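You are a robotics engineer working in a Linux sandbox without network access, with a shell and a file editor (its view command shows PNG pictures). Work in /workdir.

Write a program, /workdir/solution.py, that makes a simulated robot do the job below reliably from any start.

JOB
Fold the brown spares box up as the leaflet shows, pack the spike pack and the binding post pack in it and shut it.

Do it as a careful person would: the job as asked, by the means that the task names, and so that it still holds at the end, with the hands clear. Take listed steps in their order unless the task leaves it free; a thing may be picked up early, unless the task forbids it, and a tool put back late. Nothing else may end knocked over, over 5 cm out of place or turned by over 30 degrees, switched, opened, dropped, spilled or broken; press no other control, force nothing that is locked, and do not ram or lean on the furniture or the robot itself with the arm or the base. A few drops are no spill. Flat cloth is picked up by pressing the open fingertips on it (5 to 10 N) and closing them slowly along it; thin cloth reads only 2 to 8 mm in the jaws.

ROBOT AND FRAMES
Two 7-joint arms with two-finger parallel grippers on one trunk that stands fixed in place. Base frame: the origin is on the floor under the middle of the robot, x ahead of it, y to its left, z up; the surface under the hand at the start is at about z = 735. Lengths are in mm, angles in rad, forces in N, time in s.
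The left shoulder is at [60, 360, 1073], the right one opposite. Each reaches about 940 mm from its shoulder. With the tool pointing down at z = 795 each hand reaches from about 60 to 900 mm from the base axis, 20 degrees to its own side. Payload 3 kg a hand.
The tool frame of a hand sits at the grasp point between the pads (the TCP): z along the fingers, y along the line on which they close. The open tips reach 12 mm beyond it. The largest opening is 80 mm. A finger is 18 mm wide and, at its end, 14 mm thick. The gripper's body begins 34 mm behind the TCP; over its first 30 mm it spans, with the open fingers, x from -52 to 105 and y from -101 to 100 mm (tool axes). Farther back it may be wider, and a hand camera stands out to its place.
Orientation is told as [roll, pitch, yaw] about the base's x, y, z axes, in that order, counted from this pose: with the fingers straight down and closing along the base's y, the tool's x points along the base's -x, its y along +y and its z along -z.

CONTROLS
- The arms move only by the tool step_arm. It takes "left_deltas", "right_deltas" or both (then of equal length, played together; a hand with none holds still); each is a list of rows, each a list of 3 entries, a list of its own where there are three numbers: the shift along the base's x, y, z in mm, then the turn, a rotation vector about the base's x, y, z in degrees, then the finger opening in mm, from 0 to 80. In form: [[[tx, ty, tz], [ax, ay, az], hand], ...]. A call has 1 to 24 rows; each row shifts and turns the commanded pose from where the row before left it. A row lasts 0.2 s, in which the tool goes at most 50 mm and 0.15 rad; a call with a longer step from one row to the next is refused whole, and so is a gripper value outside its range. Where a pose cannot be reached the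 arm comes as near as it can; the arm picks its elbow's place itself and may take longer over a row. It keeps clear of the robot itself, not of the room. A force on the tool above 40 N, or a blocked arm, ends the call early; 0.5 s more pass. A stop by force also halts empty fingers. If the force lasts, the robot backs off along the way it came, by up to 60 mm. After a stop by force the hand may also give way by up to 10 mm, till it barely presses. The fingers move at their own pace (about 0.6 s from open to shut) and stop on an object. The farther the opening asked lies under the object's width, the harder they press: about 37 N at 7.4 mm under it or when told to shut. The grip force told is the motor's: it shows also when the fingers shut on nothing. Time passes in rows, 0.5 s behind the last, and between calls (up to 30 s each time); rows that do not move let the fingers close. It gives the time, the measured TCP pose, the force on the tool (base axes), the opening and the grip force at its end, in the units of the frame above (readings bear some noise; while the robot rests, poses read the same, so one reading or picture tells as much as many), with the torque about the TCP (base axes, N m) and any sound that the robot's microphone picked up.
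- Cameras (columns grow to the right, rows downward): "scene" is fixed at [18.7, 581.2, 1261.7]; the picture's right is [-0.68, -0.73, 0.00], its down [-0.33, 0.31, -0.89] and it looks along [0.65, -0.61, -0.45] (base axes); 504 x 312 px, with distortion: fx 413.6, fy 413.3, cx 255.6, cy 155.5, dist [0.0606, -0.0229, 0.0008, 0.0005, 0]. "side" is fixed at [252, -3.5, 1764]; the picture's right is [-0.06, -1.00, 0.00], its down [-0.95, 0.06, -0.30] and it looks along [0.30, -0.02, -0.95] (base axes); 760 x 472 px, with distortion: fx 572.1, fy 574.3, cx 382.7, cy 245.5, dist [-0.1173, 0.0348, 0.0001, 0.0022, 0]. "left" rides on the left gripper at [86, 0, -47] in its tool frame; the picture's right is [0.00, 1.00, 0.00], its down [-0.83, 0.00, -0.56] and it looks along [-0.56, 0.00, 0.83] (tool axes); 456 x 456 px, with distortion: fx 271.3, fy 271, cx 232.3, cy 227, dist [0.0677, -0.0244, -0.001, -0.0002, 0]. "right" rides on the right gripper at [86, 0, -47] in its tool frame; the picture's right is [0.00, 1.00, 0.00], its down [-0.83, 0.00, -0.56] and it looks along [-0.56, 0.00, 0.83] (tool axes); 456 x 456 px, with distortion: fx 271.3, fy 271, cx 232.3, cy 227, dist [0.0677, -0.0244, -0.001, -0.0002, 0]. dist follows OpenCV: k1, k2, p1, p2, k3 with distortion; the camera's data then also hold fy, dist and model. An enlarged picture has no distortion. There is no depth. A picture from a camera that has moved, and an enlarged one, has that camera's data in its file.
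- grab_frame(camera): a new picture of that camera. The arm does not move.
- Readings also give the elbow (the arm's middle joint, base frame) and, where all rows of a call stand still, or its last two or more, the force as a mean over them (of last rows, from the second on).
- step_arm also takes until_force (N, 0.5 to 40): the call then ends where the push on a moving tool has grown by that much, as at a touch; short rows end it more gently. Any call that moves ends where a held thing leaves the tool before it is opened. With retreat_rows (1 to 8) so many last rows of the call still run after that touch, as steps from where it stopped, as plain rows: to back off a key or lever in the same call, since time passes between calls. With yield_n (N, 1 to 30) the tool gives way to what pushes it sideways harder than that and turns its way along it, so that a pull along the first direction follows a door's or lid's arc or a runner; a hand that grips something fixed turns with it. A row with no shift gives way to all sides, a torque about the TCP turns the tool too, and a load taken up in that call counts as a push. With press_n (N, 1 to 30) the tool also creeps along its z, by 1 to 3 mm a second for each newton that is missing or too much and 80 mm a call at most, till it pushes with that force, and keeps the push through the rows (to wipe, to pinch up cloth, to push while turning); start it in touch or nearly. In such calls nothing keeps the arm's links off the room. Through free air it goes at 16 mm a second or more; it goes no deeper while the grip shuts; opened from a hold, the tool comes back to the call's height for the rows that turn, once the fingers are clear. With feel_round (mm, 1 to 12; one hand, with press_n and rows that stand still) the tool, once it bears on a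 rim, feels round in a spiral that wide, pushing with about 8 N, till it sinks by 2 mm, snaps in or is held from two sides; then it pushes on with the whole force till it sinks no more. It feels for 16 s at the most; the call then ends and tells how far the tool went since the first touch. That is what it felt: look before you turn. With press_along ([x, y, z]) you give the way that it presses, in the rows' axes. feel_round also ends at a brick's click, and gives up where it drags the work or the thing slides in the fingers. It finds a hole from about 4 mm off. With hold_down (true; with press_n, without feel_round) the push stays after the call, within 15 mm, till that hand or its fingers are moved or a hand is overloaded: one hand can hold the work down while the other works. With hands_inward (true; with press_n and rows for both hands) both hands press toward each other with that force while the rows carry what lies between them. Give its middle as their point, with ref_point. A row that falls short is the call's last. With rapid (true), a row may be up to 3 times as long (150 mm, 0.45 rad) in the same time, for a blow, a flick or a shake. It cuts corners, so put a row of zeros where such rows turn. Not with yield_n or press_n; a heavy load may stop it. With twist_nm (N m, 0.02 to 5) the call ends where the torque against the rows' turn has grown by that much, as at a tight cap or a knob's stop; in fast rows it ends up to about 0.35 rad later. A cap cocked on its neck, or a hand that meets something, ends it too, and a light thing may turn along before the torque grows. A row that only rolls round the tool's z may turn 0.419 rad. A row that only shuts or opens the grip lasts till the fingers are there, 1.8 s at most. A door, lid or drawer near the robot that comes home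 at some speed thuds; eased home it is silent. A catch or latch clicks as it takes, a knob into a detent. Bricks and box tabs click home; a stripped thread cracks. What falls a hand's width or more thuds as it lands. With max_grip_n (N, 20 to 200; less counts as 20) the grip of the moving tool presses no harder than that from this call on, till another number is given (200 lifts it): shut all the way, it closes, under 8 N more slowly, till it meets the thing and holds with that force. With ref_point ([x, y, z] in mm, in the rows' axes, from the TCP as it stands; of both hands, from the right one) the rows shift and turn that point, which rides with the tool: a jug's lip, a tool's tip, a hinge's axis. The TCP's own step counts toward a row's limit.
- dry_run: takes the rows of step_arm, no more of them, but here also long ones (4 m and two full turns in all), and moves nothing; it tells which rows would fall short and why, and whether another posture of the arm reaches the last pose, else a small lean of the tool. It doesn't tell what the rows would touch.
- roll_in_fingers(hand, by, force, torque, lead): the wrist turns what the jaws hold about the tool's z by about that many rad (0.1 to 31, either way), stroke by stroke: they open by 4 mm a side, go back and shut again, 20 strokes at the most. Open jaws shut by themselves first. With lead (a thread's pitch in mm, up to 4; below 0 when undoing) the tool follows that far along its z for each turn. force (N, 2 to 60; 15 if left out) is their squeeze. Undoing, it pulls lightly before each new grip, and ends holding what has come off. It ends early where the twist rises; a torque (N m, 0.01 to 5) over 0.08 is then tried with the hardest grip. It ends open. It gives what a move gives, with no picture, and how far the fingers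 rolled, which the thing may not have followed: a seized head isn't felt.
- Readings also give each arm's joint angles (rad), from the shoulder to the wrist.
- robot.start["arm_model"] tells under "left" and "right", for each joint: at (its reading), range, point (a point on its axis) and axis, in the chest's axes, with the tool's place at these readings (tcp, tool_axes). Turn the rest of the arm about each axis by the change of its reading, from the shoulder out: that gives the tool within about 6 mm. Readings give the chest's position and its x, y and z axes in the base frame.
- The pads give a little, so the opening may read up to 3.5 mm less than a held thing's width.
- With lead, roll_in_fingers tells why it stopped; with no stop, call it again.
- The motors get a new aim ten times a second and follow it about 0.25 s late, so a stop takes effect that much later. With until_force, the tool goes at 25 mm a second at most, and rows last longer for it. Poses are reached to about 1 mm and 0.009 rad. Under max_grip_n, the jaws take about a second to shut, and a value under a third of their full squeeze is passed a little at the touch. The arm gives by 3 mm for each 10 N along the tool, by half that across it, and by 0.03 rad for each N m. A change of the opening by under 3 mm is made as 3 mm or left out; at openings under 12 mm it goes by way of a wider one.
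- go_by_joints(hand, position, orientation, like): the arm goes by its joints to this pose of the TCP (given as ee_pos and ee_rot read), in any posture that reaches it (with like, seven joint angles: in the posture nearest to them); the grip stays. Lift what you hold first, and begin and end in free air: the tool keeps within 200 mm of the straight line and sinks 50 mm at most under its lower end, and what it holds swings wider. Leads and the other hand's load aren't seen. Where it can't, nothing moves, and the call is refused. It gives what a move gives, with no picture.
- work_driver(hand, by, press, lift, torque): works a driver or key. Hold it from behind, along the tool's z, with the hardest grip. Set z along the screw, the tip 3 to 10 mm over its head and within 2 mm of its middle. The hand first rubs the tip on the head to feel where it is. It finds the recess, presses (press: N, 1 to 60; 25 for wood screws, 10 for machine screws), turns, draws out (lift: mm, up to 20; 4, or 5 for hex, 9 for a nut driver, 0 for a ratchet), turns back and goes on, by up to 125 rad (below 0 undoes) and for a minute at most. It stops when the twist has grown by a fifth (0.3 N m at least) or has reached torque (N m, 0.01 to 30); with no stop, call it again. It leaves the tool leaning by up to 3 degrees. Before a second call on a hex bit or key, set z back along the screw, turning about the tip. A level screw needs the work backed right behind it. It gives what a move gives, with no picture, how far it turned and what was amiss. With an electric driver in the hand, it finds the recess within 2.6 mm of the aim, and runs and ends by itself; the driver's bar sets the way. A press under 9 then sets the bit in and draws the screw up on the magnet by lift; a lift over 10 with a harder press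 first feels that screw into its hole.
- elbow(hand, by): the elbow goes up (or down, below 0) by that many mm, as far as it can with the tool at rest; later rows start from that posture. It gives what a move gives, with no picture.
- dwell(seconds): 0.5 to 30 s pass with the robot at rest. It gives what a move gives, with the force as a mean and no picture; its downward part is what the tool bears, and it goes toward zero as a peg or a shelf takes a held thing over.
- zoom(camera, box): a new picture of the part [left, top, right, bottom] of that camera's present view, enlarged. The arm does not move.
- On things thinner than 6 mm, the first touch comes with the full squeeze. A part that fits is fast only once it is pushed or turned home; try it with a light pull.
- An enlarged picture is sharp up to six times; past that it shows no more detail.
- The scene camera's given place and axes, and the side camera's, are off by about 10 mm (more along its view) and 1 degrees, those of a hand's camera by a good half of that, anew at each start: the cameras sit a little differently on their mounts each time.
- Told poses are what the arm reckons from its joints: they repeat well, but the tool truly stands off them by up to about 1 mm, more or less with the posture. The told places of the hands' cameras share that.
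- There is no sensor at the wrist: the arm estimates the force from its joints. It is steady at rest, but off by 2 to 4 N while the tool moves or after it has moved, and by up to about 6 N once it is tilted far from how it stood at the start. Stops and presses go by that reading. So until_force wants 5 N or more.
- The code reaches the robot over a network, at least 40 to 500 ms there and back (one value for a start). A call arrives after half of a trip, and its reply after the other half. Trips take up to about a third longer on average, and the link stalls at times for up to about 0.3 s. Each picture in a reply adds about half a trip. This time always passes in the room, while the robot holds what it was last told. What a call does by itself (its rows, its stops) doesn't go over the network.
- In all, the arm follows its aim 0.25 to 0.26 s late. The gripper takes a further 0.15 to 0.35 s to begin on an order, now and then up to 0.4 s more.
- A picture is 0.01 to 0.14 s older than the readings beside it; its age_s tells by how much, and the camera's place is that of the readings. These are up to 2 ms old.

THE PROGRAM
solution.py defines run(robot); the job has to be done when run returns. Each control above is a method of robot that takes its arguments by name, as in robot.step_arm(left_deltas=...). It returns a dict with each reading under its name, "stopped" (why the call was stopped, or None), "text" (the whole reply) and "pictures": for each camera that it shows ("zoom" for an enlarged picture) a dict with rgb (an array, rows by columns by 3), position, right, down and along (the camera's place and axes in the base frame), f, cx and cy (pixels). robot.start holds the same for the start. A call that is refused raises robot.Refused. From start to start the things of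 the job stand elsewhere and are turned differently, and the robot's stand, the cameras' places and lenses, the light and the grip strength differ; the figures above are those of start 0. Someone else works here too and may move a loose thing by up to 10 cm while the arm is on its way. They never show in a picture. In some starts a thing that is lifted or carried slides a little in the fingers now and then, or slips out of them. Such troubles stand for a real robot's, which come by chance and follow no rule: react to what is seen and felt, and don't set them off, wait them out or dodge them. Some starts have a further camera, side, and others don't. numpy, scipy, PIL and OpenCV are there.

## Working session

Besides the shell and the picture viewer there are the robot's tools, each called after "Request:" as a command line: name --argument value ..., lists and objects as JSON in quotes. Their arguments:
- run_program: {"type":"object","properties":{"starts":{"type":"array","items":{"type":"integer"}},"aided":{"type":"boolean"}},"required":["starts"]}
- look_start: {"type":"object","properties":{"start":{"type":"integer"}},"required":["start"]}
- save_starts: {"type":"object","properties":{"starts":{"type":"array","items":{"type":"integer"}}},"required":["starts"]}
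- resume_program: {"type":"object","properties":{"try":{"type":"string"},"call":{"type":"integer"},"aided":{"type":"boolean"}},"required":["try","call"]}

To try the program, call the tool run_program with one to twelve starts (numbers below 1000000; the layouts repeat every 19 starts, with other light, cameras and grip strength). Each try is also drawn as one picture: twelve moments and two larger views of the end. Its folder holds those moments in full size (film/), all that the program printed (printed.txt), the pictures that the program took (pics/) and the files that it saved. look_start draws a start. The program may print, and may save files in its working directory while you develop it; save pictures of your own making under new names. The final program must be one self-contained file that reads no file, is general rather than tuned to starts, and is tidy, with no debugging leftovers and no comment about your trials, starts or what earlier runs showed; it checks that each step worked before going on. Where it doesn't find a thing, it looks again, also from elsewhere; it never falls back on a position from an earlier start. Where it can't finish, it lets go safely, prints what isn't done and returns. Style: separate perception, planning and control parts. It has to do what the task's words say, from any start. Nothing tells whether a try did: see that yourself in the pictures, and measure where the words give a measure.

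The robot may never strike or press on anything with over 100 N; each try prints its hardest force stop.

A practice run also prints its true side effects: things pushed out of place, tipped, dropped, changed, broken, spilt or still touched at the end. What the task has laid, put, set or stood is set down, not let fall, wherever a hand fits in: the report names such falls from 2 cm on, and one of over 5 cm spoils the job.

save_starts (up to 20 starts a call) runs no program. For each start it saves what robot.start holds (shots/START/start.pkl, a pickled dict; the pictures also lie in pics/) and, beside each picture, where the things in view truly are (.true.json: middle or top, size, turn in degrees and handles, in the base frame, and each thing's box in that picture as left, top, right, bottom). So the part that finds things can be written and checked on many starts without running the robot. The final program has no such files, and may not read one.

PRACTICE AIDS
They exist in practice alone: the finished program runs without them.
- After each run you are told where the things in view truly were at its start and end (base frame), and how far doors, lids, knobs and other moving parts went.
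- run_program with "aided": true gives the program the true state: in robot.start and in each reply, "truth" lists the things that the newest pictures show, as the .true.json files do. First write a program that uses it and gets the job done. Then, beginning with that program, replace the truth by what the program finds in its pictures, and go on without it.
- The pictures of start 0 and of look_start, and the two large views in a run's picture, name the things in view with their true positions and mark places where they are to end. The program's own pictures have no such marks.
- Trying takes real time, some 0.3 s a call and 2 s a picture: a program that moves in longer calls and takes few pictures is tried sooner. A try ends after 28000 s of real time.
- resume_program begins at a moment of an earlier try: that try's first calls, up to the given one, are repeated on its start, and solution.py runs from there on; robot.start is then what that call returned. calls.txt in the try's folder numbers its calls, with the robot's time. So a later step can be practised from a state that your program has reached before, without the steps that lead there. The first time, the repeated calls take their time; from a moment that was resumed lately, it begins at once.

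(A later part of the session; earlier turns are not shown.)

```bash
cd /workdir && sed -n 341,700p src/e_job.py
```

```text
        self.let_go('left')
        self.arms.rise('left', 200)
        for x, y in SEARCH_POINTS:
            self.arms.fly(BASE, {'left': tool((x, y, 260), DOWN, 80)})
            self.note_packs([self.view('left')])
            if name in self.packs:
                return
        raise Trouble(f'the {name} was not found')

    def close_in(self, name):
        """Bring the left hand down over a pack, looking anew at each height."""
        self.let_go('left')
        heights = [110, 55]
        for _ in range(2 * TRIES):
            if name not in self.packs:
                self.search_pack(name)
            place = self.packs[name]
            self.arms.rise('left', heights[0])
            height = max(heights[0], 75) if self.floor_at(place) else heights[0]
            self.arms.fly(BASE, {'left': pack_pose(place, height, PACK_SIZE[name][1] + 26)})
            found = self.see_pack(self.view('left'), name)
            if found is None:
                del self.packs[name]
            else:
                self.packs[name] = found.place._replace(yaw=place.yaw + wrap(found.place.yaw - place.yaw, 180))
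            if found is None or math.dist(found.place[:2], place[:2]) > 12:
                heights = [110, 55]
            elif not (heights := heights[1:]):
                return self.packs[name]
        raise Trouble(f'the {name} was not seen from close by')

    def pick(self, name):
        """Take a pack across its width; tell the hand's pose in the pack's frame."""
        place = self.close_in(name)
        floor = self.floor_at(place)
        grasp = pack_pose(place, floor + grasp_height(place, PACK_SIZE[name][1] + 26))
        self.arms.follow('left', BASE, [flight(pack_pose(place, floor + 36), step=15), Stroke([grasp], 5, guard=14)])
        self.holding['left'] = name
        self.arms.follow('left', BASE, [gripping(0, rest=5)])
        self.check_grasp(name)
        return Pose(place.from_base(grasp.position) - floor * UP, place.axes.T @ grasp.axes)

    def check_grasp(self, name):
        if abs(self.arms.opening('left') - PACK_SIZE[name][1]) > 7:
            raise Trouble(f'the {name} is not in the fingers')

    def put(self, name, grasp, spot, clearance):
        """Carry the held pack with its underside this high, and set it down."""
        def at(place, height):
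            return place.carry(grasp._replace(position=grasp.position + height * UP))

        floor = self.floor_at(spot)
        for stroke in (flight(at(self.packs[name], clearance), step=15), flight(at(spot, clearance), step=25),
                       flight(at(spot, floor + 18), step=15)):
            self.arms.follow('left', BASE, [stroke])
            self.check_grasp(name)
        with suppress(Touch):
            self.arms.follow('left', BASE, [Stroke([at(spot, floor - 1)], 4, guard=9)])
        self.packs[name] = spot
        del self.holding['left']
        self.arms.follow('left', BASE, [gripping(PACK_SIZE[name][1] + 10, rest=3), flight(at(spot, 100), step=25)])

    def is_packed(self, name):
        return name in self.packs and leaves_room_for_lid(self.box.place.from_base(pack_rim(name, self.packs[name])))

    def stow(self, name):
        self.draw_tray(ROOM_TO_DRIFT)
        self.let_go('left')
        others = [self.box.place.from_base(place.origin) for other, place in self.packs.items()
                  if other != name and self.floor_at(place)]
        spot, place = spot_in_box(others), self.box.place
        self.put(name, self.pick(name), Place(*place.to_base(spot)[:2], place.yaw - 90), 70.0)

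    def look_into_box(self, name):
        self.packs.pop(name, None)
        self.look_from({'left': TRAY_LOOKOUT})
        if name not in self.packs:
            self.search_pack(name)

    def pack_all(self):
        for name in PACK_SIZE:
            self.repeat(f'packing the {name}', partial(self.is_packed, name), partial(self.stow, name),
                        partial(self.look_into_box, name))

    # ---------------------------------------------------------------- the tray

    def is_folded(self, name, least):
        return self.box.folds[name] > least

    def bend_and_fold(self, name, crease, top):
        """Start a panel till it is steep enough to be swept up, then fold it over; a second time a little farther."""
        self.approach('right', crease.hover(100))
        for _ in range(3):
            if self.is_folded(name, crease.started):
                break
            self.do('right', plan_first_bend(crease))
            self.box.expect(name, 0.35 * FIRST_BEND, 8)
            self.do('right', [flight(crease.hover())])
            self.look(['right'])
        if not self.is_folded(name, crease.started - 3):
            return
        if self.box.folds[name] > 0.45 * top:
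            top *= 1.035
        self.do('right', plan_fold(crease, self.box.folds[name], top))
        self.box.expect(name, min(0.57 * top, 95), 5)

    def fold_side(self, sx):
        self.lay_out(ROOM_TO_DRIFT)
        self.hold(INNER_WALL_HOLD)
        self.bend_and_fold(side_name(sx), side_crease(sx), 168)

    def look_at_side(self, sx):
        name, ears = side_name(sx), [ear_name(sx, sy) for sy in (1, -1)]
        self.box.doubt.update(dict.fromkeys([name] + ears, 5))
        self.overlook([{name: a, **dict.fromkeys(ears, -20 if a > 80 else 0)} for a in range(0, 112, 4)],
                      *[angles(ear, -60, 10, 7) for ear in ears])

    def fold_sides(self):
        for sx in (1, -1):
            self.repeat(f'folding the {side_name(sx)}', partial(self.is_folded, side_name(sx), 85),
                        partial(self.fold_side, sx), partial(self.look_at_side, sx), FOLDING_TRIES)

    def fold_ear(self, sx, sy):
        hand, hold = ('left', EARS_HOLD) if sy > 0 else ('right', INNER_WALL_HOLD)
        self.lay_out(ROOM_TO_DRIFT)
        self.hold(hold)
        self.approach(hand, ear_pose(hand, sx, sy, -18, 32, 64, 110))
        self.do(hand, plan_ear(hand, sx, sy))
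        self.box.expect(ear_name(sx, sy), 86, 2)

    def fold_ears(self):
        for sy, sx in itertools.product((-1, 1), (1, -1)):
            name = ear_name(sx, sy)
            self.repeat(f'folding the {name}', partial(self.is_folded, name, 70), partial(self.fold_ear, sx, sy),
                        partial(self.overlook, [{name: angle} for angle in (86, -40, -20, 0, 20)]))
        self.box.trust(0.5)

    def expect_front(self, folds, doubt):
        for name, angle in zip(FRONT, folds):
            self.box.expect(name, angle, doubt)

    def inner_wall_bend(self):
        return self.box.folds['wall top'] + self.box.folds['inner wall']

    def roll_front(self):
        if not self.is_folded('front wall', 30):
            self.lay_out(ROOM_TO_DRIFT)
        self.grip_side()
        self.approach('left', tool((0, 170, 120), DOWN, 66))
        if not self.is_folded('front wall', 30) or self.inner_wall_bend() < 28:
            if self.box.folds['front wall'] + self.inner_wall_bend() < 12:
                self.do('left', plan_first_bend(INNER_WALL_CREASE))
            self.do('left', plan_front_wall(self.is_folded('front wall', 30)))
            self.expect_front(FRONT_RAISED, 8)
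            self.look(['left'], self.front_options())
        if self.is_folded('front wall', 30):
            self.holding['left'] = 'front wall'
            self.do('left', plan_take_over() if self.inner_wall_bend() > 85 else plan_roll_over())
            self.front_states = FRONT_ROLLED
            self.do('left', plan_fold_down())
            self.drive_tabs_home()

    def drive_tabs_home(self):
        self.do('left', [gripping(0, rest=4)])
        for _ in range(2 * TRIES):
            if self.arms.opening('left') < 12.5:
                break
            self.do('left', plan_tab_nudge(self.arms.opening('left')))
        else:
            raise Trouble('the inner wall did not close up to the front wall')
        self.do('left', plan_tab_push())
        self.arms.open_up('left')
        self.do('left', [flight(wall_pinch(75, grip=None), step=25), flight(seating_pose(WALL_HEIGHT + 8))])
        self.arms.bear_down('left', self.box.place, seating_pose(WALL_HEIGHT), 24)
        self.let_go('left')
        self.expect_front(FRONT_LOCKED, 2)

    def front_options(self):
        return [dict(zip(FRONT, state)) for state in self.front_states]

    def look_at_front(self):
        self.box.doubt.update({name: max(self.box.doubt[name], 2.0) for name in FRONT})
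        self.overlook(self.front_options())

    def lock_front(self):
        self.repeat('locking the front wall', self.is_locked, self.roll_front, self.look_at_front, FOLDING_TRIES)
        self.expect_front(FRONT_LOCKED, 0)
        for sx in (1, -1):
            for name, angle in ((side_name(sx), 90), (ear_name(sx, 1), 90), (ear_name(sx, -1), 87)):
                self.box.expect(name, angle, 0)
        self.let_go('right')

    # ---------------------------------------------------------------- the lid

    def lid_angle(self):
        return self.box.folds['back wall'] + self.box.folds['lid']

    def expect_back(self, folds, doubts):
        for name, angle, doubt in zip(BACK, folds, doubts):
            self.box.expect(name, angle, doubt)

    def look_at_back(self, states):
        self.let_go('left')
        self.go_behind_lid()
        self.box.doubt.update(dict.fromkeys(BACK, 5.0))
        self.look_from({'left': LID_LOOKOUT}, [dict(zip(BACK, state)) for state in states])
        if self.box.folds['floor'] < 7:
            self.box.expect('floor', 0, 0)

    def is_standing(self):
        return self.holding.get('left') == STANDING_HOLD

    def tip_tray(self, goal):
        """Turn the tray by its front wall, in the place where the lid is worked on."""
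        self.box.place = self.work_place()
        self.do('right', plan_tipping(self.box.folds['floor'], goal))
        self.check_wall_grip('right')

    def stand_tray(self):
        """Fold the back wall up by tipping the tray onto it: the lid stays on the bench, which backs its creases."""
        self.grip_tray()
        self.tip_tray(90)
        self.expect_back((90, 90, 0), (1, 1, 0))
        self.do('left', [flight(hold_pose(STANDING_HOLD, 70))])
        self.press(STANDING_HOLD)
        self.let_go('right')

    def look_at_rim(self, name):
        """Look at a wing or the flap; if the tray has been let go, at how that has come to rest."""
        if self.is_standing():
            self.box.doubt[name] = 5
            self.look_from({'right': FLAP_CREASE.hover(130) if name == 'flap' else WING_LOOKOUT}, angles(name, 0, 120))
        else:
            self.look_at_back(TRAY_STATES)

    def fold_back(self):
        self.repeat('folding the back wall up', self.is_standing, self.stand_tray, partial(self.look_at_rim, 'flap'))

    def is_rim_folded(self, name, least):
        return self.is_standing() and self.is_folded(name, least)

    def is_steady(self):
        """Whether the standing tray is still square, and well under the hand that holds it."""
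        hand = self.arms.pose('left')
        tips = self.box.place.from_base(hand.position + TIP * hand.axes[:, 2])
        return abs(self.box.place.yaw) < 6 and tips[1] > BACK_Y - WALL_HEIGHT + 1

    def fold_rim(self, name, crease, top):
        if not self.is_standing():
            self.stand_tray()
        elif self.is_steady():
            self.bend_and_fold(name, crease, top)
        else:
            self.set_tray_down()

    def fold_lid_rims(self):
        """The flap is left to spring out, so that it will bear on the inner wall and keep the lid shut."""
        for name, crease, top, least in (('flap', FLAP_CREASE, 100, 50), (wing_name(-1), wing_crease(-1), 168, 86),
                                         (wing_name(1), wing_crease(1), 168, 86)):
            self.repeat(f'folding the {name}', partial(self.is_rim_folded, name, least),
                        partial(self.fold_rim, name, crease, top), partial(self.look_at_rim, name), FOLDING_TRIES)
        self.box.trust(0.5)

    def set_tray_down(self):
        self.grip_tray()
        self.let_go('left')
        self.arms.park('left')
        self.tip_tray(0)
        self.expect_back((0, 37, 0), (0, 5, 5))
        self.let_go('right')

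    def level_tray(self):
        self.repeat('setting the tray down', lambda: self.box.folds['floor'] == 0, self.set_tray_down,
                    partial(self.look_at_back, TRAY_STATES))

    def sweep_flap(self):
        """A flap that points too straight at the finger jams on it; it is then tried with the lid lower."""
        for tilt in (25, 22, 19):
            self.holding['left'] = 'flap'
            self.take_turns(plan_flap_sweep(tilt))
            if self.arms.force('left') @ self.box.place.axes[:, 1] < 14:
                return
            self.let_go('left')
        raise Trouble('the flap does not turn in')

    def close_lid(self):
        self.draw_tray(1.5 * ROOM_TO_DRIFT)
        self.hold_wall_top()
        self.do('right', plan_lid_raise() + plan_lid_takeover())
        del self.holding['left']
        self.do('left', [flight(wall_top_pose(85)), flight(flap_push(150, 170, 15))])
        self.expect_back((0, 90, max(38, self.box.folds['lid'])), (0, 3, 3))
        self.look(['left'])
        self.do('right', plan_lid_lowering())
        self.expect_back((0, 89, 68), (0, 3, 3))
        self.look(['left'])
        self.sweep_flap()
        self.take_turns(plan_tucking())
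        del self.holding['left']

    def shut(self):
        self.repeat('shutting the lid', lambda: self.lid_angle() > 176, self.close_lid,
                    partial(self.look_at_back, LID_STATES))


def run(robot):
    job = Job(robot)
    steps = job.steps()
    for number, (_, step) in enumerate(steps):
        try:
            step()
        except (Trouble, robot.Refused) as trouble:
            print(f'Stopped: {trouble}. Not done: ' + '; '.join(name for name, _ in steps[number:]))
            break
    else:
        print('The box is folded up, packed and shut.')
    with suppress(Trouble, robot.Refused):
        job.back_off()
```

Request:
run_program --starts '[400,401,402,403,404,405,406,407,408,409,410,414]' --aided false

```text
start 400: the program ran to its end; ended at 956 s after 440 calls; force stops 0; side effects: none; picture: runs/089_start400/film.png
truly, at the start (base frame, mm): brown spares box middle [686.0, -162.0, 736.0], turned 163.0 degrees; spike pack middle [844.0, 124.0, 746.0], turned -135.0 degrees; brown spares box inside top [685.0, -163.0, 738.0], turned 163.0 degrees; binding post pack middle [633.0, 112.0, 746.0], turned 3.0 degrees; brown spares box back wall middle [652.0, -269.0, 736.0], turned to -0.0 degrees (shut 90.0, open 0.0); brown spares box right back ear middle [541.0, -234.0, 736.0], turned to 0.0 degrees (shut 90.0, open 0.0); brown spares box lid middle [620.0, -371.0, 736.0], turned to 0.0 degrees (shut 90.0, open 0.0); brown spares box right lid wing middle [517.0, -343.0, 736.0], turned to 0.0 degrees (shut 90.0, open 0.0); brown spares box right side middle [574.0, -127.0, 736.0], turned to 0.0 degrees (shut 90.0, open 0.0); brown spares box left back ear middle [764.0, -303.0, 736.0], turned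 to 0.0 degrees (shut 90.0, open 0.0); brown spares box left lid wing middle [721.0, -406.0, 736.0], turned to 0.0 degrees (shut 90.0, open 0.0); brown spares box left side middle [797.0, -197.0, 736.0], turned to 0.0 degrees (shut 90.0, open 0.0); brown spares box lid flap middle [590.0, -469.0, 736.0], turned to 0.0 degrees (shut 90.0, open 0.0); brown spares box front wall middle [719.0, -55.0, 736.0], turned to -0.0 degrees (shut 90.0, open 0.0); brown spares box right front ear middle [607.0, -20.0, 736.0], turned to -0.0 degrees (shut 90.0, open 0.0); brown spares box wall top middle [727.0, -27.0, 736.0], turned to -0.0 degrees (shut 90.0, open 0.0)
truly, at the end (base frame, mm): brown spares box middle [634.0, -18.0, 736.0], turned 179.0 degrees; spike pack middle [666.0, 1.0, 749.0], turned 89.0 degrees; brown spares box inside top [634.0, -20.0, 738.0], turned 179.0 degrees; binding post pack middle [602.0, -50.0, 749.0], turned -91.0 degrees; brown spares box right front ear middle [574.0, 66.0, 762.0], turned to 89.6 degrees (shut 90.0, open 0.0); brown spares box wall top middle [636.0, 65.0, 788.0], turned to 86.2 degrees (shut 90.0, open 0.0); brown spares box right side middle [543.0, -17.0, 762.0], turned to 89.8 degrees (shut 90.0, open 0.0); brown spares box right lid wing middle [549.0, -21.0, 764.0], turned to 93.7 degrees (shut 90.0, open 0.0); brown spares box front wall middle [636.0, 69.0, 762.0], turned to 89.4 degrees (shut 90.0, open 0.0); brown spares box inner wall middle [636.0, 61.0, 763.0], turned to 93.0 degrees (shut 90.0, open 0.0); brown spares box lid flap middle [636.0, 57.0, 760.0], turned to 85.1 degrees (shut 90.0, open 0.0); brown spares box lid middle [634.0, -25.0, 784.0], turned to 94.6 degrees (shut 90.0, open 0.0); brown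 spares box left front ear middle [698.0, 64.0, 762.0], turned to 89.6 degrees (shut 90.0, open 0.0); brown spares box back wall middle [633.0, -106.0, 762.0], turned to 87.7 degrees (shut 90.0, open 0.0); brown spares box left lid wing middle [722.0, -25.0, 764.0], turned to 89.2 degrees (shut 90.0, open 0.0); brown spares box left side middle [726.0, -20.0, 762.0], turned to 89.8 degrees (shut 90.0, open 0.0)
truly, parts that move: brown spares box back wall turns from 90 (shut) to 0 (open) degrees: -0 at the start, -0.6 to 91.2 on the way, 87.7 at the end; brown spares box right back ear turns from 90 (shut) to 0 (open) degrees: 0 at the start, -68.7 to 151.5 on the way, 89.5 at the end; brown spares box lid turns from 90 (shut) to 0 (open) degrees: 0 at the start, -1 to 94.6 on the way, 94.6 at the end; brown spares box right lid wing turns from 90 (shut) to 0 (open) degrees: 0 at the start, 0 to 165.2 on the way, 93.7 at the end; brown spares box right side turns from 90 (shut) to 0 (open) degrees: 0 at the start, 0 to 159.4 on the way, 89.8 at the end; brown spares box left back ear turns from 90 (shut) to 0 (open) degrees: 0 at the start, -59.7 to 151.8 on the way, 89.5 at the end; brown spares box left lid wing turns from 90 (shut) to 0 (open) degrees: 0 at the start, 0 to 159.9 on the way, 89.2 at the end; brown spares box left side turns from 90 (shut) to 0 (open) degrees: 0 at the start, 0 to 157 on the way, 89.8 at the end
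The box is folded up, packed and shut.

start 401: the program ran to its end; ended at 879 s after 409 calls; force stops 0; side effects: none; picture: runs/089_start401/film.png
truly, at the start (base frame, mm): brown spares box middle [517.0, -8.0, 736.0], turned 140.0 degrees; spike pack middle [630.0, 215.0, 746.0], turned -90.0 degrees; brown spares box inside top [516.0, -10.0, 738.0], turned 140.0 degrees; binding post pack middle [467.0, 288.0, 746.0], turned -109.0 degrees; brown spares box left side middle [607.0, -83.0, 736.0], turned to -0.0 degrees (shut 90.0, open 0.0); brown spares box left back ear middle [535.0, -169.0, 736.0], turned to 0.0 degrees (shut 90.0, open 0.0); brown spares box back wall middle [445.0, -95.0, 736.0], turned to -0.0 degrees (shut 90.0, open 0.0); brown spares box left front ear middle [679.0, 4.0, 736.0], turned to -0.0 degrees (shut 90.0, open 0.0); brown spares box left lid wing middle [457.0, -248.0, 736.0], turned to 0.0 degrees (shut 90.0, open 0.0); brown spares box front wall middle [588.0, 78.0, 736.0], turned to -0.0 degrees (shut 90.0, open 0.0); brown spares box lid middle [377.0, -177.0, 736.0], turned to -0.0 degrees (shut 90.0, open 0.0); brown spares box wall top middle [607.0, 100.0, 736.0], turned to -0.0 degrees (shut 90.0, open 0.0); brown spares box right side middle [426.0, 66.0, 736.0], turned to 0.0 degrees (shut 90.0, open 0.0); brown spares box right back ear middle [355.0, -20.0, 736.0], turned to 0.0 degrees (shut 90.0, open 0.0); oak diffuser block middle [530.0, 495.0, 760.0], turned -85.0 degrees; brown spares box inner wall middle [625.0, 122.0, 736.0], turned to -0.0 degrees (shut 90.0, open 0.0)
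truly, at the end (base frame, mm): brown spares box middle [542.0, -10.0, 736.0], turned 179.0 degrees; spike pack middle [575.0, 10.0, 749.0], turned -91.0 degrees; brown spares box inside top [542.0, -11.0, 738.0], turned 179.0 degrees; binding post pack middle [512.0, -40.0, 749.0], turned -91.0 degrees; brown spares box right front ear middle [481.0, 75.0, 762.0], turned to 89.6 degrees (shut 90.0, open 0.0); brown spares box wall top middle [543.0, 74.0, 788.0], turned to 86.3 degrees (shut 90.0, open 0.0); brown spares box right side middle [450.0, -8.0, 762.0], turned to 89.8 degrees (shut 90.0, open 0.0); brown spares box right lid wing middle [457.0, -12.0, 764.0], turned to 97.2 degrees (shut 90.0, open 0.0); brown spares box front wall middle [544.0, 77.0, 762.0], turned to 89.4 degrees (shut 90.0, open 0.0); brown spares box inner wall middle [543.0, 70.0, 763.0], turned to 92.8 degrees (shut 90.0, open 0.0); brown spares box lid flap middle [543.0, 66.0, 760.0], turned to 85.1 degrees (shut 90.0, open 0.0); brown spares box lid middle [542.0, -17.0, 784.0], turned to 94.6 degrees (shut 90.0, open 0.0); brown spares box left front ear middle [606.0, 73.0, 762.0], turned to 89.6 degrees (shut 90.0, open 0.0); brown spares box right back ear middle [477.0, -92.0, 762.0], turned to 89.5 degrees (shut 90.0, open 0.0); brown spares box back wall middle [540.0, -97.0, 762.0], turned to 87.7 degrees (shut 90.0, open 0.0); brown spares box left lid wing middle [627.0, -16.0, 764.0], turned to 95.8 degrees (shut 90.0, open 0.0)
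truly, parts that move: brown spares box left side turns from 90 (shut) to 0 (open) degrees: -0 at the start, -0 to 158.5 on the way, 90 at the end; brown spares box left back ear turns from 90 (shut) to 0 (open) degrees: 0 at the start, -64.5 to 148.5 on the way, 89.5 at the end; brown spares box back wall turns from 90 (shut) to 0 (open) degrees: -0 at the start, -0.6 to 91.2 on the way, 87.7 at the end; brown spares box left front ear turns from 90 (shut) to 0 (open) degrees: -0 at the start, -64.2 to 147 on the way, 89.6 at the end; brown spares box left lid wing turns from 90 (shut) to 0 (open) degrees: 0 at the start, 0 to 166.4 on the way, 95.8 at the end; brown spares box front wall turns from 90 (shut) to 0 (open) degrees: -0 at the start, -0.1 to 90.6 on the way, 89.4 at the end; brown spares box lid turns from 90 (shut) to 0 (open) degrees: -0 at the start, -1.1 to 94.6 on the way, 94.6 at the end; brown spares box wall top turns from 90 (shut) to 0 (open) degrees: -0 at the start, -0.4 to 98.1 on the way, 86.3 at the end
folding the near side: the arm does not get there
The box is folded up, packed and shut.

start 402: the program ran to its end; ended at 832 s after 367 calls; force stops 0; side effects: none; picture: runs/089_start402/film.png
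truly, at the start (base frame, mm): brown spares box middle [588.0, -169.0, 736.0], turned -178.0 degrees; spike pack middle [704.0, 99.0, 746.0], turned -17.0 degrees; brown spares box inside top [588.0, -170.0, 738.0], turned -178.0 degrees; binding post pack middle [493.0, 144.0, 746.0], turned 16.0 degrees; brown spares box right side middle [471.0, -173.0, 736.0], turned to 0.0 degrees (shut 90.0, open 0.0); brown spares box right back ear middle [476.0, -285.0, 736.0], turned to 0.0 degrees (shut 90.0, open 0.0); brown spares box back wall middle [593.0, -281.0, 736.0], turned to -0.0 degrees (shut 90.0, open 0.0); brown spares box right front ear middle [467.0, -61.0, 736.0], turned to -0.0 degrees (shut 90.0, open 0.0); brown spares box inner wall middle [582.0, 1.0, 736.0], turned to -0.0 degrees (shut 90.0, open 0.0); brown spares box front wall middle [584.0, -56.0, 736.0], turned to -0.0 degrees (shut 90.0, open 0.0); brown spares box right lid wing middle [490.0, -395.0, 736.0], turned to 0.0 degrees (shut 90.0, open 0.0); brown spares box lid middle [597.0, -388.0, 736.0], turned to 0.0 degrees (shut 90.0, open 0.0); brown spares box wall top middle [583.0, -28.0, 736.0], turned to -0.0 degrees (shut 90.0, open 0.0); oak diffuser block middle [530.0, 445.0, 760.0], turned -85.0 degrees; brown spares box left side middle [705.0, -164.0, 736.0], turned to 0.0 degrees (shut 90.0, open 0.0); brown spares box left back ear middle [710.0, -276.0, 736.0], turned to 0.0 degrees (shut 90.0, open 0.0)
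truly, at the end (base frame, mm): brown spares box middle [542.0, -98.0, 736.0], turned 179.0 degrees; spike pack middle [576.0, -78.0, 749.0], turned -91.0 degrees; brown spares box inside top [542.0, -100.0, 738.0], turned 179.0 degrees; binding post pack middle [511.0, -129.0, 749.0], turned -90.0 degrees; brown spares box right front ear middle [481.0, -14.0, 762.0], turned to 89.6 degrees (shut 90.0, open 0.0); brown spares box wall top middle [543.0, -14.0, 788.0], turned to 86.8 degrees (shut 90.0, open 0.0); brown spares box right side middle [451.0, -97.0, 762.0], turned to 89.9 degrees (shut 90.0, open 0.0); brown spares box right lid wing middle [458.0, -101.0, 764.0], turned to 97.7 degrees (shut 90.0, open 0.0); brown spares box front wall middle [543.0, -11.0, 762.0], turned to 89.4 degrees (shut 90.0, open 0.0); brown spares box inner wall middle [543.0, -18.0, 763.0], turned to 92.4 degrees (shut 90.0, open 0.0); brown spares box lid flap middle [543.0, -23.0, 760.0], turned to 85.2 degrees (shut 90.0, open 0.0); brown spares box lid middle [542.0, -105.0, 784.0], turned to 94.6 degrees (shut 90.0, open 0.0); brown spares box left front ear middle [606.0, -15.0, 762.0], turned to 89.6 degrees (shut 90.0, open 0.0); brown spares box right back ear middle [478.0, -181.0, 762.0], turned to 89.5 degrees (shut 90.0, open 0.0); brown spares box back wall middle [541.0, -186.0, 762.0], turned to 87.7 degrees (shut 90.0, open 0.0); brown spares box left lid wing middle [628.0, -104.0, 764.0], turned to 93.9 degrees (shut 90.0, open 0.0)
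truly, parts that move: brown spares box right side turns from 90 (shut) to 0 (open) degrees: 0 at the start, 0 to 160.7 on the way, 89.9 at the end; brown spares box right back ear turns from 90 (shut) to 0 (open) degrees: 0 at the start, -73.2 to 151 on the way, 89.5 at the end; brown spares box back wall turns from 90 (shut) to 0 (open) degrees: -0 at the start, -0.7 to 90.5 on the way, 87.7 at the end; brown spares box right front ear turns from 90 (shut) to 0 (open) degrees: -0 at the start, -72.8 to 144.4 on the way, 89.6 at the end; brown spares box inner wall turns from 90 (shut) to 0 (open) degrees: -0 at the start, -1.4 to 109.6 on the way, 92.4 at the end; brown spares box front wall turns from 90 (shut) to 0 (open) degrees: -0 at the start, -0.1 to 90.6 on the way, 89.4 at the end; brown spares box right lid wing turns from 90 (shut) to 0 (open) degrees: 0 at the start, 0 to 165.3 on the way, 97.7 at the end; brown spares box lid turns from 90 (shut) to 0 (open) degrees: 0 at the start, -1.2 to 94.6 on the way, 94.6 at the end
The box is folded up, packed and shut.

start 403: the program ran to its end; ended at 913 s after 398 calls; force stops 1, the hardest at 40 N; side effects: none; picture: runs/089_start403/film.png
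truly, at the start (base frame, mm): brown spares box middle [514.0, -275.0, 736.0], turned 151.0 degrees; spike pack middle [533.0, 135.0, 746.0], turned -153.0 degrees; brown spares box inside top [513.0, -277.0, 738.0], turned 151.0 degrees; binding post pack middle [560.0, 38.0, 746.0], turned 142.0 degrees; brown spares box back wall middle [459.0, -374.0, 736.0], turned to -0.0 degrees (shut 90.0, open 0.0); brown spares box right back ear middle [357.0, -317.0, 736.0], turned to 0.0 degrees (shut 90.0, open 0.0); brown spares box left back ear middle [562.0, -430.0, 736.0], turned to 0.0 degrees (shut 90.0, open 0.0); brown spares box lid middle [408.0, -467.0, 736.0], turned to 0.0 degrees (shut 90.0, open 0.0); brown spares box right side middle [411.0, -219.0, 736.0], turned to 0.0 degrees (shut 90.0, open 0.0); brown spares box left side middle [616.0, -332.0, 736.0], turned to 0.0 degrees (shut 90.0, open 0.0); brown spares box right lid wing middle [313.0, -419.0, 736.0], turned to 0.0 degrees (shut 90.0, open 0.0); brown spares box left lid wing middle [500.0, -522.0, 736.0], turned to 0.0 degrees (shut 90.0, open 0.0); cherry diffuser block middle [605.0, 345.0, 775.0], turned -86.0 degrees; oak diffuser block middle [480.0, 345.0, 760.0], turned -85.0 degrees; brown spares box front wall middle [568.0, -177.0, 736.0], turned to -0.0 degrees (shut 90.0, open 0.0); brown spares box right front ear middle [466.0, -120.0, 736.0], turned to -0.0 degrees (shut 90.0, open 0.0)
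truly, at the end (base frame, mm): brown spares box middle [509.0, -125.0, 736.0], turned 179.0 degrees; spike pack middle [540.0, -105.0, 749.0], turned 89.0 degrees; brown spares box inside top [509.0, -127.0, 738.0], turned 179.0 degrees; binding post pack middle [477.0, -156.0, 749.0], turned 90.0 degrees; brown spares box right front ear middle [448.0, -41.0, 762.0], turned to 89.6 degrees (shut 90.0, open 0.0); brown spares box wall top middle [510.0, -41.0, 788.0], turned to 87.1 degrees (shut 90.0, open 0.0); brown spares box right side middle [418.0, -124.0, 762.0], turned to 89.9 degrees (shut 90.0, open 0.0); brown spares box right lid wing middle [423.0, -128.0, 765.0], turned to 92.3 degrees (shut 90.0, open 0.0); brown spares box front wall middle [510.0, -38.0, 762.0], turned to 89.4 degrees (shut 90.0, open 0.0); brown spares box inner wall middle [510.0, -45.0, 763.0], turned to 92.1 degrees (shut 90.0, open 0.0); brown spares box lid flap middle [510.0, -50.0, 761.0], turned to 85.4 degrees (shut 90.0, open 0.0); brown spares box lid middle [509.0, -132.0, 785.0], turned to 94.3 degrees (shut 90.0, open 0.0); brown spares box left front ear middle [572.0, -42.0, 762.0], turned to 89.6 degrees (shut 90.0, open 0.0); brown spares box right back ear middle [445.0, -208.0, 762.0], turned to 89.5 degrees (shut 90.0, open 0.0); brown spares box back wall middle [508.0, -213.0, 762.0], turned to 87.7 degrees (shut 90.0, open 0.0); brown spares box left lid wing middle [594.0, -130.0, 765.0], turned to 96.7 degrees (shut 90.0, open 0.0)
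truly, parts that move: brown spares box back wall turns from 90 (shut) to 0 (open) degrees: -0 at the start, -0.8 to 91.2 on the way, 87.7 at the end; brown spares box right back ear turns from 90 (shut) to 0 (open) degrees: 0 at the start, -72.4 to 148.8 on the way, 89.5 at the end; brown spares box left back ear turns from 90 (shut) to 0 (open) degrees: 0 at the start, -57.7 to 151.1 on the way, 89.5 at the end; brown spares box lid turns from 90 (shut) to 0 (open) degrees: 0 at the start, -0.9 to 94.3 on the way, 94.3 at the end; brown spares box right side turns from 90 (shut) to 0 (open) degrees: 0 at the start, 0 to 160.5 on the way, 89.9 at the end; brown spares box left side turns from 90 (shut) to 0 (open) degrees: 0 at the start, 0 to 156.4 on the way, 89.8 at the end; brown spares box right lid wing turns from 90 (shut) to 0 (open) degrees: 0 at the start, 0 to 164.4 on the way, 92.3 at the end; brown spares box left lid wing turns from 90 (shut) to 0 (open) degrees: 0 at the start, 0 to 166.8 on the way, 96.7 at the end
laying out: stopped in row 10 (right hand): the force on the tool passed its limit at 40 N (the readings are from after the stop); the commanded pose is now the measured one
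The box is folded up, packed and shut.

start 404: the program ran to its end; ended at 872 s after 406 calls; force stops 0; side effects: none; picture: runs/089_start404/film.png
truly, at the start (base frame, mm): brown spares box middle [476.0, -204.0, 736.0], turned -170.0 degrees; spike pack middle [511.0, 76.0, 746.0], turned 121.0 degrees; brown spares box inside top [476.0, -205.0, 738.0], turned -170.0 degrees; binding post pack middle [389.0, 77.0, 746.0], turned 69.0 degrees; brown spares box back wall middle [496.0, -314.0, 736.0], turned to -0.0 degrees (shut 90.0, open 0.0); brown spares box right back ear middle [381.0, -335.0, 736.0], turned to 0.0 degrees (shut 90.0, open 0.0); brown spares box lid middle [515.0, -419.0, 736.0], turned to 0.0 degrees (shut 90.0, open 0.0); brown spares box right lid wing middle [411.0, -442.0, 736.0], turned to 0.0 degrees (shut 90.0, open 0.0); brown spares box right side middle [361.0, -225.0, 736.0], turned to 0.0 degrees (shut 90.0, open 0.0); brown spares box left back ear middle [611.0, -293.0, 736.0], turned to 0.0 degrees (shut 90.0, open 0.0); brown spares box left lid wing middle [621.0, -403.0, 736.0], turned to 0.0 degrees (shut 90.0, open 0.0); cherry diffuser block middle [605.0, 395.0, 775.0], turned -86.0 degrees; brown spares box left side middle [591.0, -183.0, 736.0], turned to 0.0 degrees (shut 90.0, open 0.0); brown spares box lid flap middle [534.0, -520.0, 736.0], turned to 0.0 degrees (shut 90.0, open 0.0); brown spares box front wall middle [456.0, -93.0, 736.0], turned to -0.0 degrees (shut 90.0, open 0.0); oak diffuser block middle [480.0, 395.0, 760.0], turned -85.0 degrees
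truly, at the end (base frame, mm): brown spares box middle [514.0, -117.0, 736.0], turned 179.0 degrees; spike pack middle [547.0, -98.0, 749.0], turned 89.0 degrees; brown spares box inside top [514.0, -118.0, 738.0], turned 179.0 degrees; binding post pack middle [483.0, -149.0, 749.0], turned 90.0 degrees; brown spares box right front ear middle [453.0, -32.0, 762.0], turned to 89.6 degrees (shut 90.0, open 0.0); brown spares box wall top middle [515.0, -33.0, 788.0], turned to 86.9 degrees (shut 90.0, open 0.0); brown spares box right side middle [422.0, -115.0, 762.0], turned to 90.0 degrees (shut 90.0, open 0.0); brown spares box right lid wing middle [429.0, -120.0, 764.0], turned to 98.0 degrees (shut 90.0, open 0.0); brown spares box front wall middle [515.0, -30.0, 762.0], turned to 89.4 degrees (shut 90.0, open 0.0); brown spares box inner wall middle [515.0, -37.0, 763.0], turned to 92.3 degrees (shut 90.0, open 0.0); brown spares box lid flap middle [515.0, -42.0, 760.0], turned to 85.1 degrees (shut 90.0, open 0.0); brown spares box lid middle [514.0, -124.0, 784.0], turned to 94.6 degrees (shut 90.0, open 0.0); brown spares box left front ear middle [578.0, -34.0, 762.0], turned to 89.6 degrees (shut 90.0, open 0.0); brown spares box right back ear middle [449.0, -199.0, 762.0], turned to 89.5 degrees (shut 90.0, open 0.0); brown spares box back wall middle [512.0, -204.0, 762.0], turned to 87.7 degrees (shut 90.0, open 0.0); brown spares box left lid wing middle [599.0, -123.0, 764.0], turned to 95.4 degrees (shut 90.0, open 0.0)
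truly, parts that move: brown spares box back wall turns from 90 (shut) to 0 (open) degrees: -0 at the start, -0.8 to 91.3 on the way, 87.7 at the end; brown spares box right back ear turns from 90 (shut) to 0 (open) degrees: 0 at the start, -71.9 to 148.9 on the way, 89.5 at the end; brown spares box lid turns from 90 (shut) to 0 (open) degrees: 0 at the start, -1.1 to 94.6 on the way, 94.6 at the end; brown spares box right lid wing turns from 90 (shut) to 0 (open) degrees: 0 at the start, 0 to 172 on the way, 98 at the end; brown spares box right side turns from 90 (shut) to 0 (open) degrees: 0 at the start, 0 to 160.4 on the way, 90 at the end; brown spares box left back ear turns from 90 (shut) to 0 (open) degrees: 0 at the start, -61.7 to 147.3 on the way, 89.5 at the end; brown spares box left lid wing turns from 90 (shut) to 0 (open) degrees: 0 at the start, 0 to 167.6 on the way, 95.4 at the end; brown spares box left side turns from 90 (shut) to 0 (open) degrees: 0 at the start, 0 to 157.6 on the way, 90 at the end
locking the front wall: the arm does not get there
The box is folded up, packed and shut.

start 405: the program ran to its end; ended at 1081 s after 546 calls; force stops 7, the hardest at 46 N; side effects: none; picture: runs/089_start405/film.png
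truly, at the start (base frame, mm): brown spares box middle [590.0, -136.0, 736.0], turned 179.0 degrees; spike pack middle [610.0, 122.0, 746.0], turned -73.0 degrees; brown spares box inside top [590.0, -137.0, 738.0], turned 179.0 degrees; binding post pack middle [762.0, 206.0, 746.0], turned 168.0 degrees; brown spares box back wall middle [588.0, -248.0, 736.0], turned to -0.0 degrees (shut 90.0, open 0.0); brown spares box inner wall middle [592.0, 34.0, 736.0], turned to -0.0 degrees (shut 90.0, open 0.0); brown spares box right back ear middle [471.0, -246.0, 736.0], turned to 0.0 degrees (shut 90.0, open 0.0); brown spares box lid middle [586.0, -355.0, 736.0], turned to 0.0 degrees (shut 90.0, open 0.0); brown spares box right lid wing middle [479.0, -357.0, 736.0], turned to 0.0 degrees (shut 90.0, open 0.0); brown spares box wall top middle [592.0, 5.0, 736.0], turned to -0.0 degrees (shut 90.0, open 0.0); oak diffuser block middle [630.0, 445.0, 760.0], turned -85.0 degrees; brown spares box left back ear middle [705.0, -249.0, 736.0], turned to 0.0 degrees (shut 90.0, open 0.0); brown spares box right side middle [472.0, -134.0, 736.0], turned to -0.0 degrees (shut 90.0, open 0.0); brown spares box front wall middle [591.0, -23.0, 736.0], turned to -0.0 degrees (shut 90.0, open 0.0); brown spares box left lid wing middle [693.0, -360.0, 736.0], turned to 0.0 degrees (shut 90.0, open 0.0); brown spares box right front ear middle [474.0, -21.0, 736.0], turned to -0.0 degrees (shut 90.0, open 0.0)
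truly, at the end (base frame, mm): brown spares box middle [597.0, -78.0, 736.0], turned 176.0 degrees; spike pack middle [630.0, -51.0, 749.0], turned -93.0 degrees; brown spares box inside top [597.0, -80.0, 738.0], turned 176.0 degrees; binding post pack middle [565.0, -107.0, 749.0], turned 86.0 degrees; brown spares box right front ear middle [540.0, 9.0, 762.0], turned to 89.6 degrees (shut 90.0, open 0.0); brown spares box wall top middle [602.0, 5.0, 788.0], turned to 88.7 degrees (shut 90.0, open 0.0); brown spares box right side middle [506.0, -72.0, 762.0], turned to 89.9 degrees (shut 90.0, open 0.0); brown spares box right lid wing middle [513.0, -77.0, 764.0], turned to 98.5 degrees (shut 90.0, open 0.0); brown spares box front wall middle [603.0, 8.0, 762.0], turned to 89.4 degrees (shut 90.0, open 0.0); brown spares box inner wall middle [602.0, 1.0, 763.0], turned to 90.5 degrees (shut 90.0, open 0.0); brown spares box lid flap middle [602.0, -3.0, 760.0], turned to 85.1 degrees (shut 90.0, open 0.0); brown spares box lid middle [596.0, -85.0, 784.0], turned to 94.6 degrees (shut 90.0, open 0.0); brown spares box left front ear middle [665.0, 1.0, 762.0], turned to 89.6 degrees (shut 90.0, open 0.0); brown spares box right back ear middle [529.0, -157.0, 762.0], turned to 89.5 degrees (shut 90.0, open 0.0); brown spares box back wall middle [591.0, -166.0, 762.0], turned to 87.7 degrees (shut 90.0, open 0.0); brown spares box left lid wing middle [683.0, -89.0, 764.0], turned to 91.9 degrees (shut 90.0, open 0.0)
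truly, parts that move: brown spares box back wall turns from 90 (shut) to 0 (open) degrees: -0 at the start, -0.6 to 91.3 on the way, 87.7 at the end; brown spares box inner wall turns from 90 (shut) to 0 (open) degrees: -0 at the start, -1.5 to 109.3 on the way, 90.5 at the end; brown spares box right back ear turns from 90 (shut) to 0 (open) degrees: 0 at the start, -70.5 to 150.9 on the way, 89.5 at the end; brown spares box lid turns from 90 (shut) to 0 (open) degrees: 0 at the start, -1.6 to 94.6 on the way, 94.6 at the end; brown spares box right lid wing turns from 90 (shut) to 0 (open) degrees: 0 at the start, 0 to 172 on the way, 98.5 at the end; brown spares box wall top turns from 90 (shut) to 0 (open) degrees: -0 at the start, -0.4 to 98.1 on the way, 88.7 at the end; brown spares box left back ear turns from 90 (shut) to 0 (open) degrees: 0 at the start, -52.8 to 149.7 on the way, 89.5 at the end; brown spares box right side turns from 90 (shut) to 0 (open) degrees: -0 at the start, -0.2 to 159.9 on the way, 89.9 at the end
folding the far side: stopped in row 1 (left hand): the force on the tool passed its limit at 40 N (the readings are from after the stop); the commanded pose is now the measured one
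folding the flap: stopped in row 10 (left hand): the force on the tool passed its limit at 40 N (the readings are from after the stop); the commanded pose is now the measured one
folding the near wing: stopped in row 15 (right hand): the force on the tool passed its limit at 40 N (the readings are from after the stop); the commanded pose is now the measured one
packing the spike pack: stopped in row 3 (left hand): the force on the tool passed its limit at 44 N (the readings are from after the stop); the commanded pose is now the measured one
packing the spike pack: stopped in row 4 (left hand): the force on the tool passed its limit at 46 N (the readings are from after the stop); the commanded pose is now the measured one
packing the spike pack: stopped in row 4 (left hand): the force on the tool passed its limit at 45 N (the readings are from after the stop); the commanded pose is now the measured one
packing the spike pack: stopped in row 3 (left hand): the force on the tool passed its limit at 44 N (the readings are from after the stop); the commanded pose is now the measured one
The box is folded up, packed and shut.

start 406: the program ran to its end; ended at 880 s after 413 calls; force stops 0; side effects: none; picture: runs/089_start406/film.png
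truly, at the start (base frame, mm): brown spares box middle [565.0, -261.0, 736.0], turned 156.0 degrees; spike pack middle [511.0, 108.0, 746.0], turned -12.0 degrees; brown spares box inside top [564.0, -262.0, 738.0], turned 156.0 degrees; binding post pack middle [592.0, 2.0, 746.0], turned 55.0 degrees; brown spares box back wall middle [519.0, -363.0, 736.0], turned to -0.0 degrees (shut 90.0, open 0.0); brown spares box right back ear middle [412.0, -315.0, 736.0], turned to 0.0 degrees (shut 90.0, open 0.0); brown spares box right side middle [458.0, -213.0, 736.0], turned to 0.0 degrees (shut 90.0, open 0.0); brown spares box lid middle [475.0, -461.0, 736.0], turned to 0.0 degrees (shut 90.0, open 0.0); brown spares box left back ear middle [626.0, -410.0, 736.0], turned to 0.0 degrees (shut 90.0, open 0.0); brown spares box right lid wing middle [376.0, -420.0, 736.0], turned to 0.0 degrees (shut 90.0, open 0.0); brown spares box left side middle [672.0, -308.0, 736.0], turned to 0.0 degrees (shut 90.0, open 0.0); brown spares box left lid wing middle [572.0, -507.0, 736.0], turned to 0.0 degrees (shut 90.0, open 0.0); brown spares box front wall middle [610.0, -158.0, 736.0], turned to -0.0 degrees (shut 90.0, open 0.0); brown spares box right front ear middle [504.0, -110.0, 736.0], turned to -0.0 degrees (shut 90.0, open 0.0); brown spares box wall top middle [622.0, -132.0, 736.0], turned to -0.0 degrees (shut 90.0, open 0.0); brown spares box lid flap middle [434.0, -554.0, 736.0], turned to 0.0 degrees (shut 90.0, open 0.0)
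truly, at the end (base frame, mm): brown spares box middle [544.0, -95.0, 736.0], turned 179.0 degrees; spike pack middle [576.0, -77.0, 749.0], turned -91.0 degrees; brown spares box inside top [544.0, -97.0, 738.0], turned 179.0 degrees; binding post pack middle [512.0, -127.0, 749.0], turned -90.0 degrees; brown spares box right front ear middle [483.0, -10.0, 762.0], turned to 89.6 degrees (shut 90.0, open 0.0); brown spares box wall top middle [545.0, -11.0, 788.0], turned to 88.1 degrees (shut 90.0, open 0.0); brown spares box right side middle [452.0, -93.0, 762.0], turned to 90.0 degrees (shut 90.0, open 0.0); brown spares box right lid wing middle [460.0, -98.0, 764.0], turned to 97.9 degrees (shut 90.0, open 0.0); brown spares box front wall middle [545.0, -8.0, 762.0], turned to 89.4 degrees (shut 90.0, open 0.0); brown spares box inner wall middle [545.0, -15.0, 763.0], turned to 91.1 degrees (shut 90.0, open 0.0); brown spares box lid flap middle [545.0, -20.0, 760.0], turned to 85.2 degrees (shut 90.0, open 0.0); brown spares box lid middle [544.0, -102.0, 784.0], turned to 94.6 degrees (shut 90.0, open 0.0); brown spares box left front ear middle [608.0, -13.0, 762.0], turned to 89.6 degrees (shut 90.0, open 0.0); brown spares box right back ear middle [480.0, -177.0, 762.0], turned to 89.5 degrees (shut 90.0, open 0.0); brown spares box back wall middle [542.0, -183.0, 762.0], turned to 87.7 degrees (shut 90.0, open 0.0); brown spares box left lid wing middle [630.0, -101.0, 764.0], turned to 93.1 degrees (shut 90.0, open 0.0)
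truly, parts that move: brown spares box back wall turns from 90 (shut) to 0 (open) degrees: -0 at the start, -0.7 to 91.3 on the way, 87.7 at the end; brown spares box right back ear turns from 90 (shut) to 0 (open) degrees: 0 at the start, -71.4 to 149.1 on the way, 89.5 at the end; brown spares box right side turns from 90 (shut) to 0 (open) degrees: 0 at the start, 0 to 160.2 on the way, 90 at the end; brown spares box lid turns from 90 (shut) to 0 (open) degrees: 0 at the start, -1.2 to 94.6 on the way, 94.6 at the end; brown spares box left back ear turns from 90 (shut) to 0 (open) degrees: 0 at the start, -68.7 to 149.3 on the way, 89.5 at the end; brown spares box right lid wing turns from 90 (shut) to 0 (open) degrees: 0 at the start, 0 to 172 on the way, 97.9 at the end; brown spares box left side turns from 90 (shut) to 0 (open) degrees: 0 at the start, 0 to 159.5 on the way, 89.9 at the end; brown spares box left lid wing turns from 90 (shut) to 0 (open) degrees: 0 at the start, 0 to 163.7 on the way, 93.1 at the end
The box is folded up, packed and shut.

start 407: the program ran to its end; ended at 1065 s after 465 calls; force stops 1, the hardest at 40 N; side effects: none; picture: runs/089_start407/film.png
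truly, at the start (base frame, mm): brown spares box middle [570.0, -54.0, 736.0], turned -169.0 degrees; spike pack middle [701.0, 182.0, 746.0], turned -140.0 degrees; brown spares box inside top [570.0, -56.0, 738.0], turned -169.0 degrees; binding post pack middle [613.0, 308.0, 746.0], turned -113.0 degrees; brown spares box back wall middle [591.0, -164.0, 736.0], turned to -0.0 degrees (shut 90.0, open 0.0); brown spares box right back ear middle [475.0, -185.0, 736.0], turned to 0.0 degrees (shut 90.0, open 0.0); oak diffuser block middle [580.0, 495.0, 760.0], turned -85.0 degrees; brown spares box right side middle [455.0, -75.0, 736.0], turned to 0.0 degrees (shut 90.0, open 0.0); cherry diffuser block middle [705.0, 495.0, 775.0], turned -86.0 degrees; brown spares box lid middle [610.0, -269.0, 736.0], turned to 0.0 degrees (shut 90.0, open 0.0); brown spares box right lid wing middle [506.0, -292.0, 736.0], turned to 0.0 degrees (shut 90.0, open 0.0); brown spares box left back ear middle [705.0, -142.0, 736.0], turned to 0.0 degrees (shut 90.0, open 0.0); oak diffuser block middle [580.0, 575.0, 780.0], turned -90.0 degrees; brown spares box left side middle [685.0, -32.0, 736.0], turned to 0.0 degrees (shut 90.0, open 0.0); brown spares box front wall middle [549.0, 57.0, 736.0], turned to -0.0 degrees (shut 90.0, open 0.0); brown spares box right front ear middle [434.0, 35.0, 736.0], turned to -0.0 degrees (shut 90.0, open 0.0)
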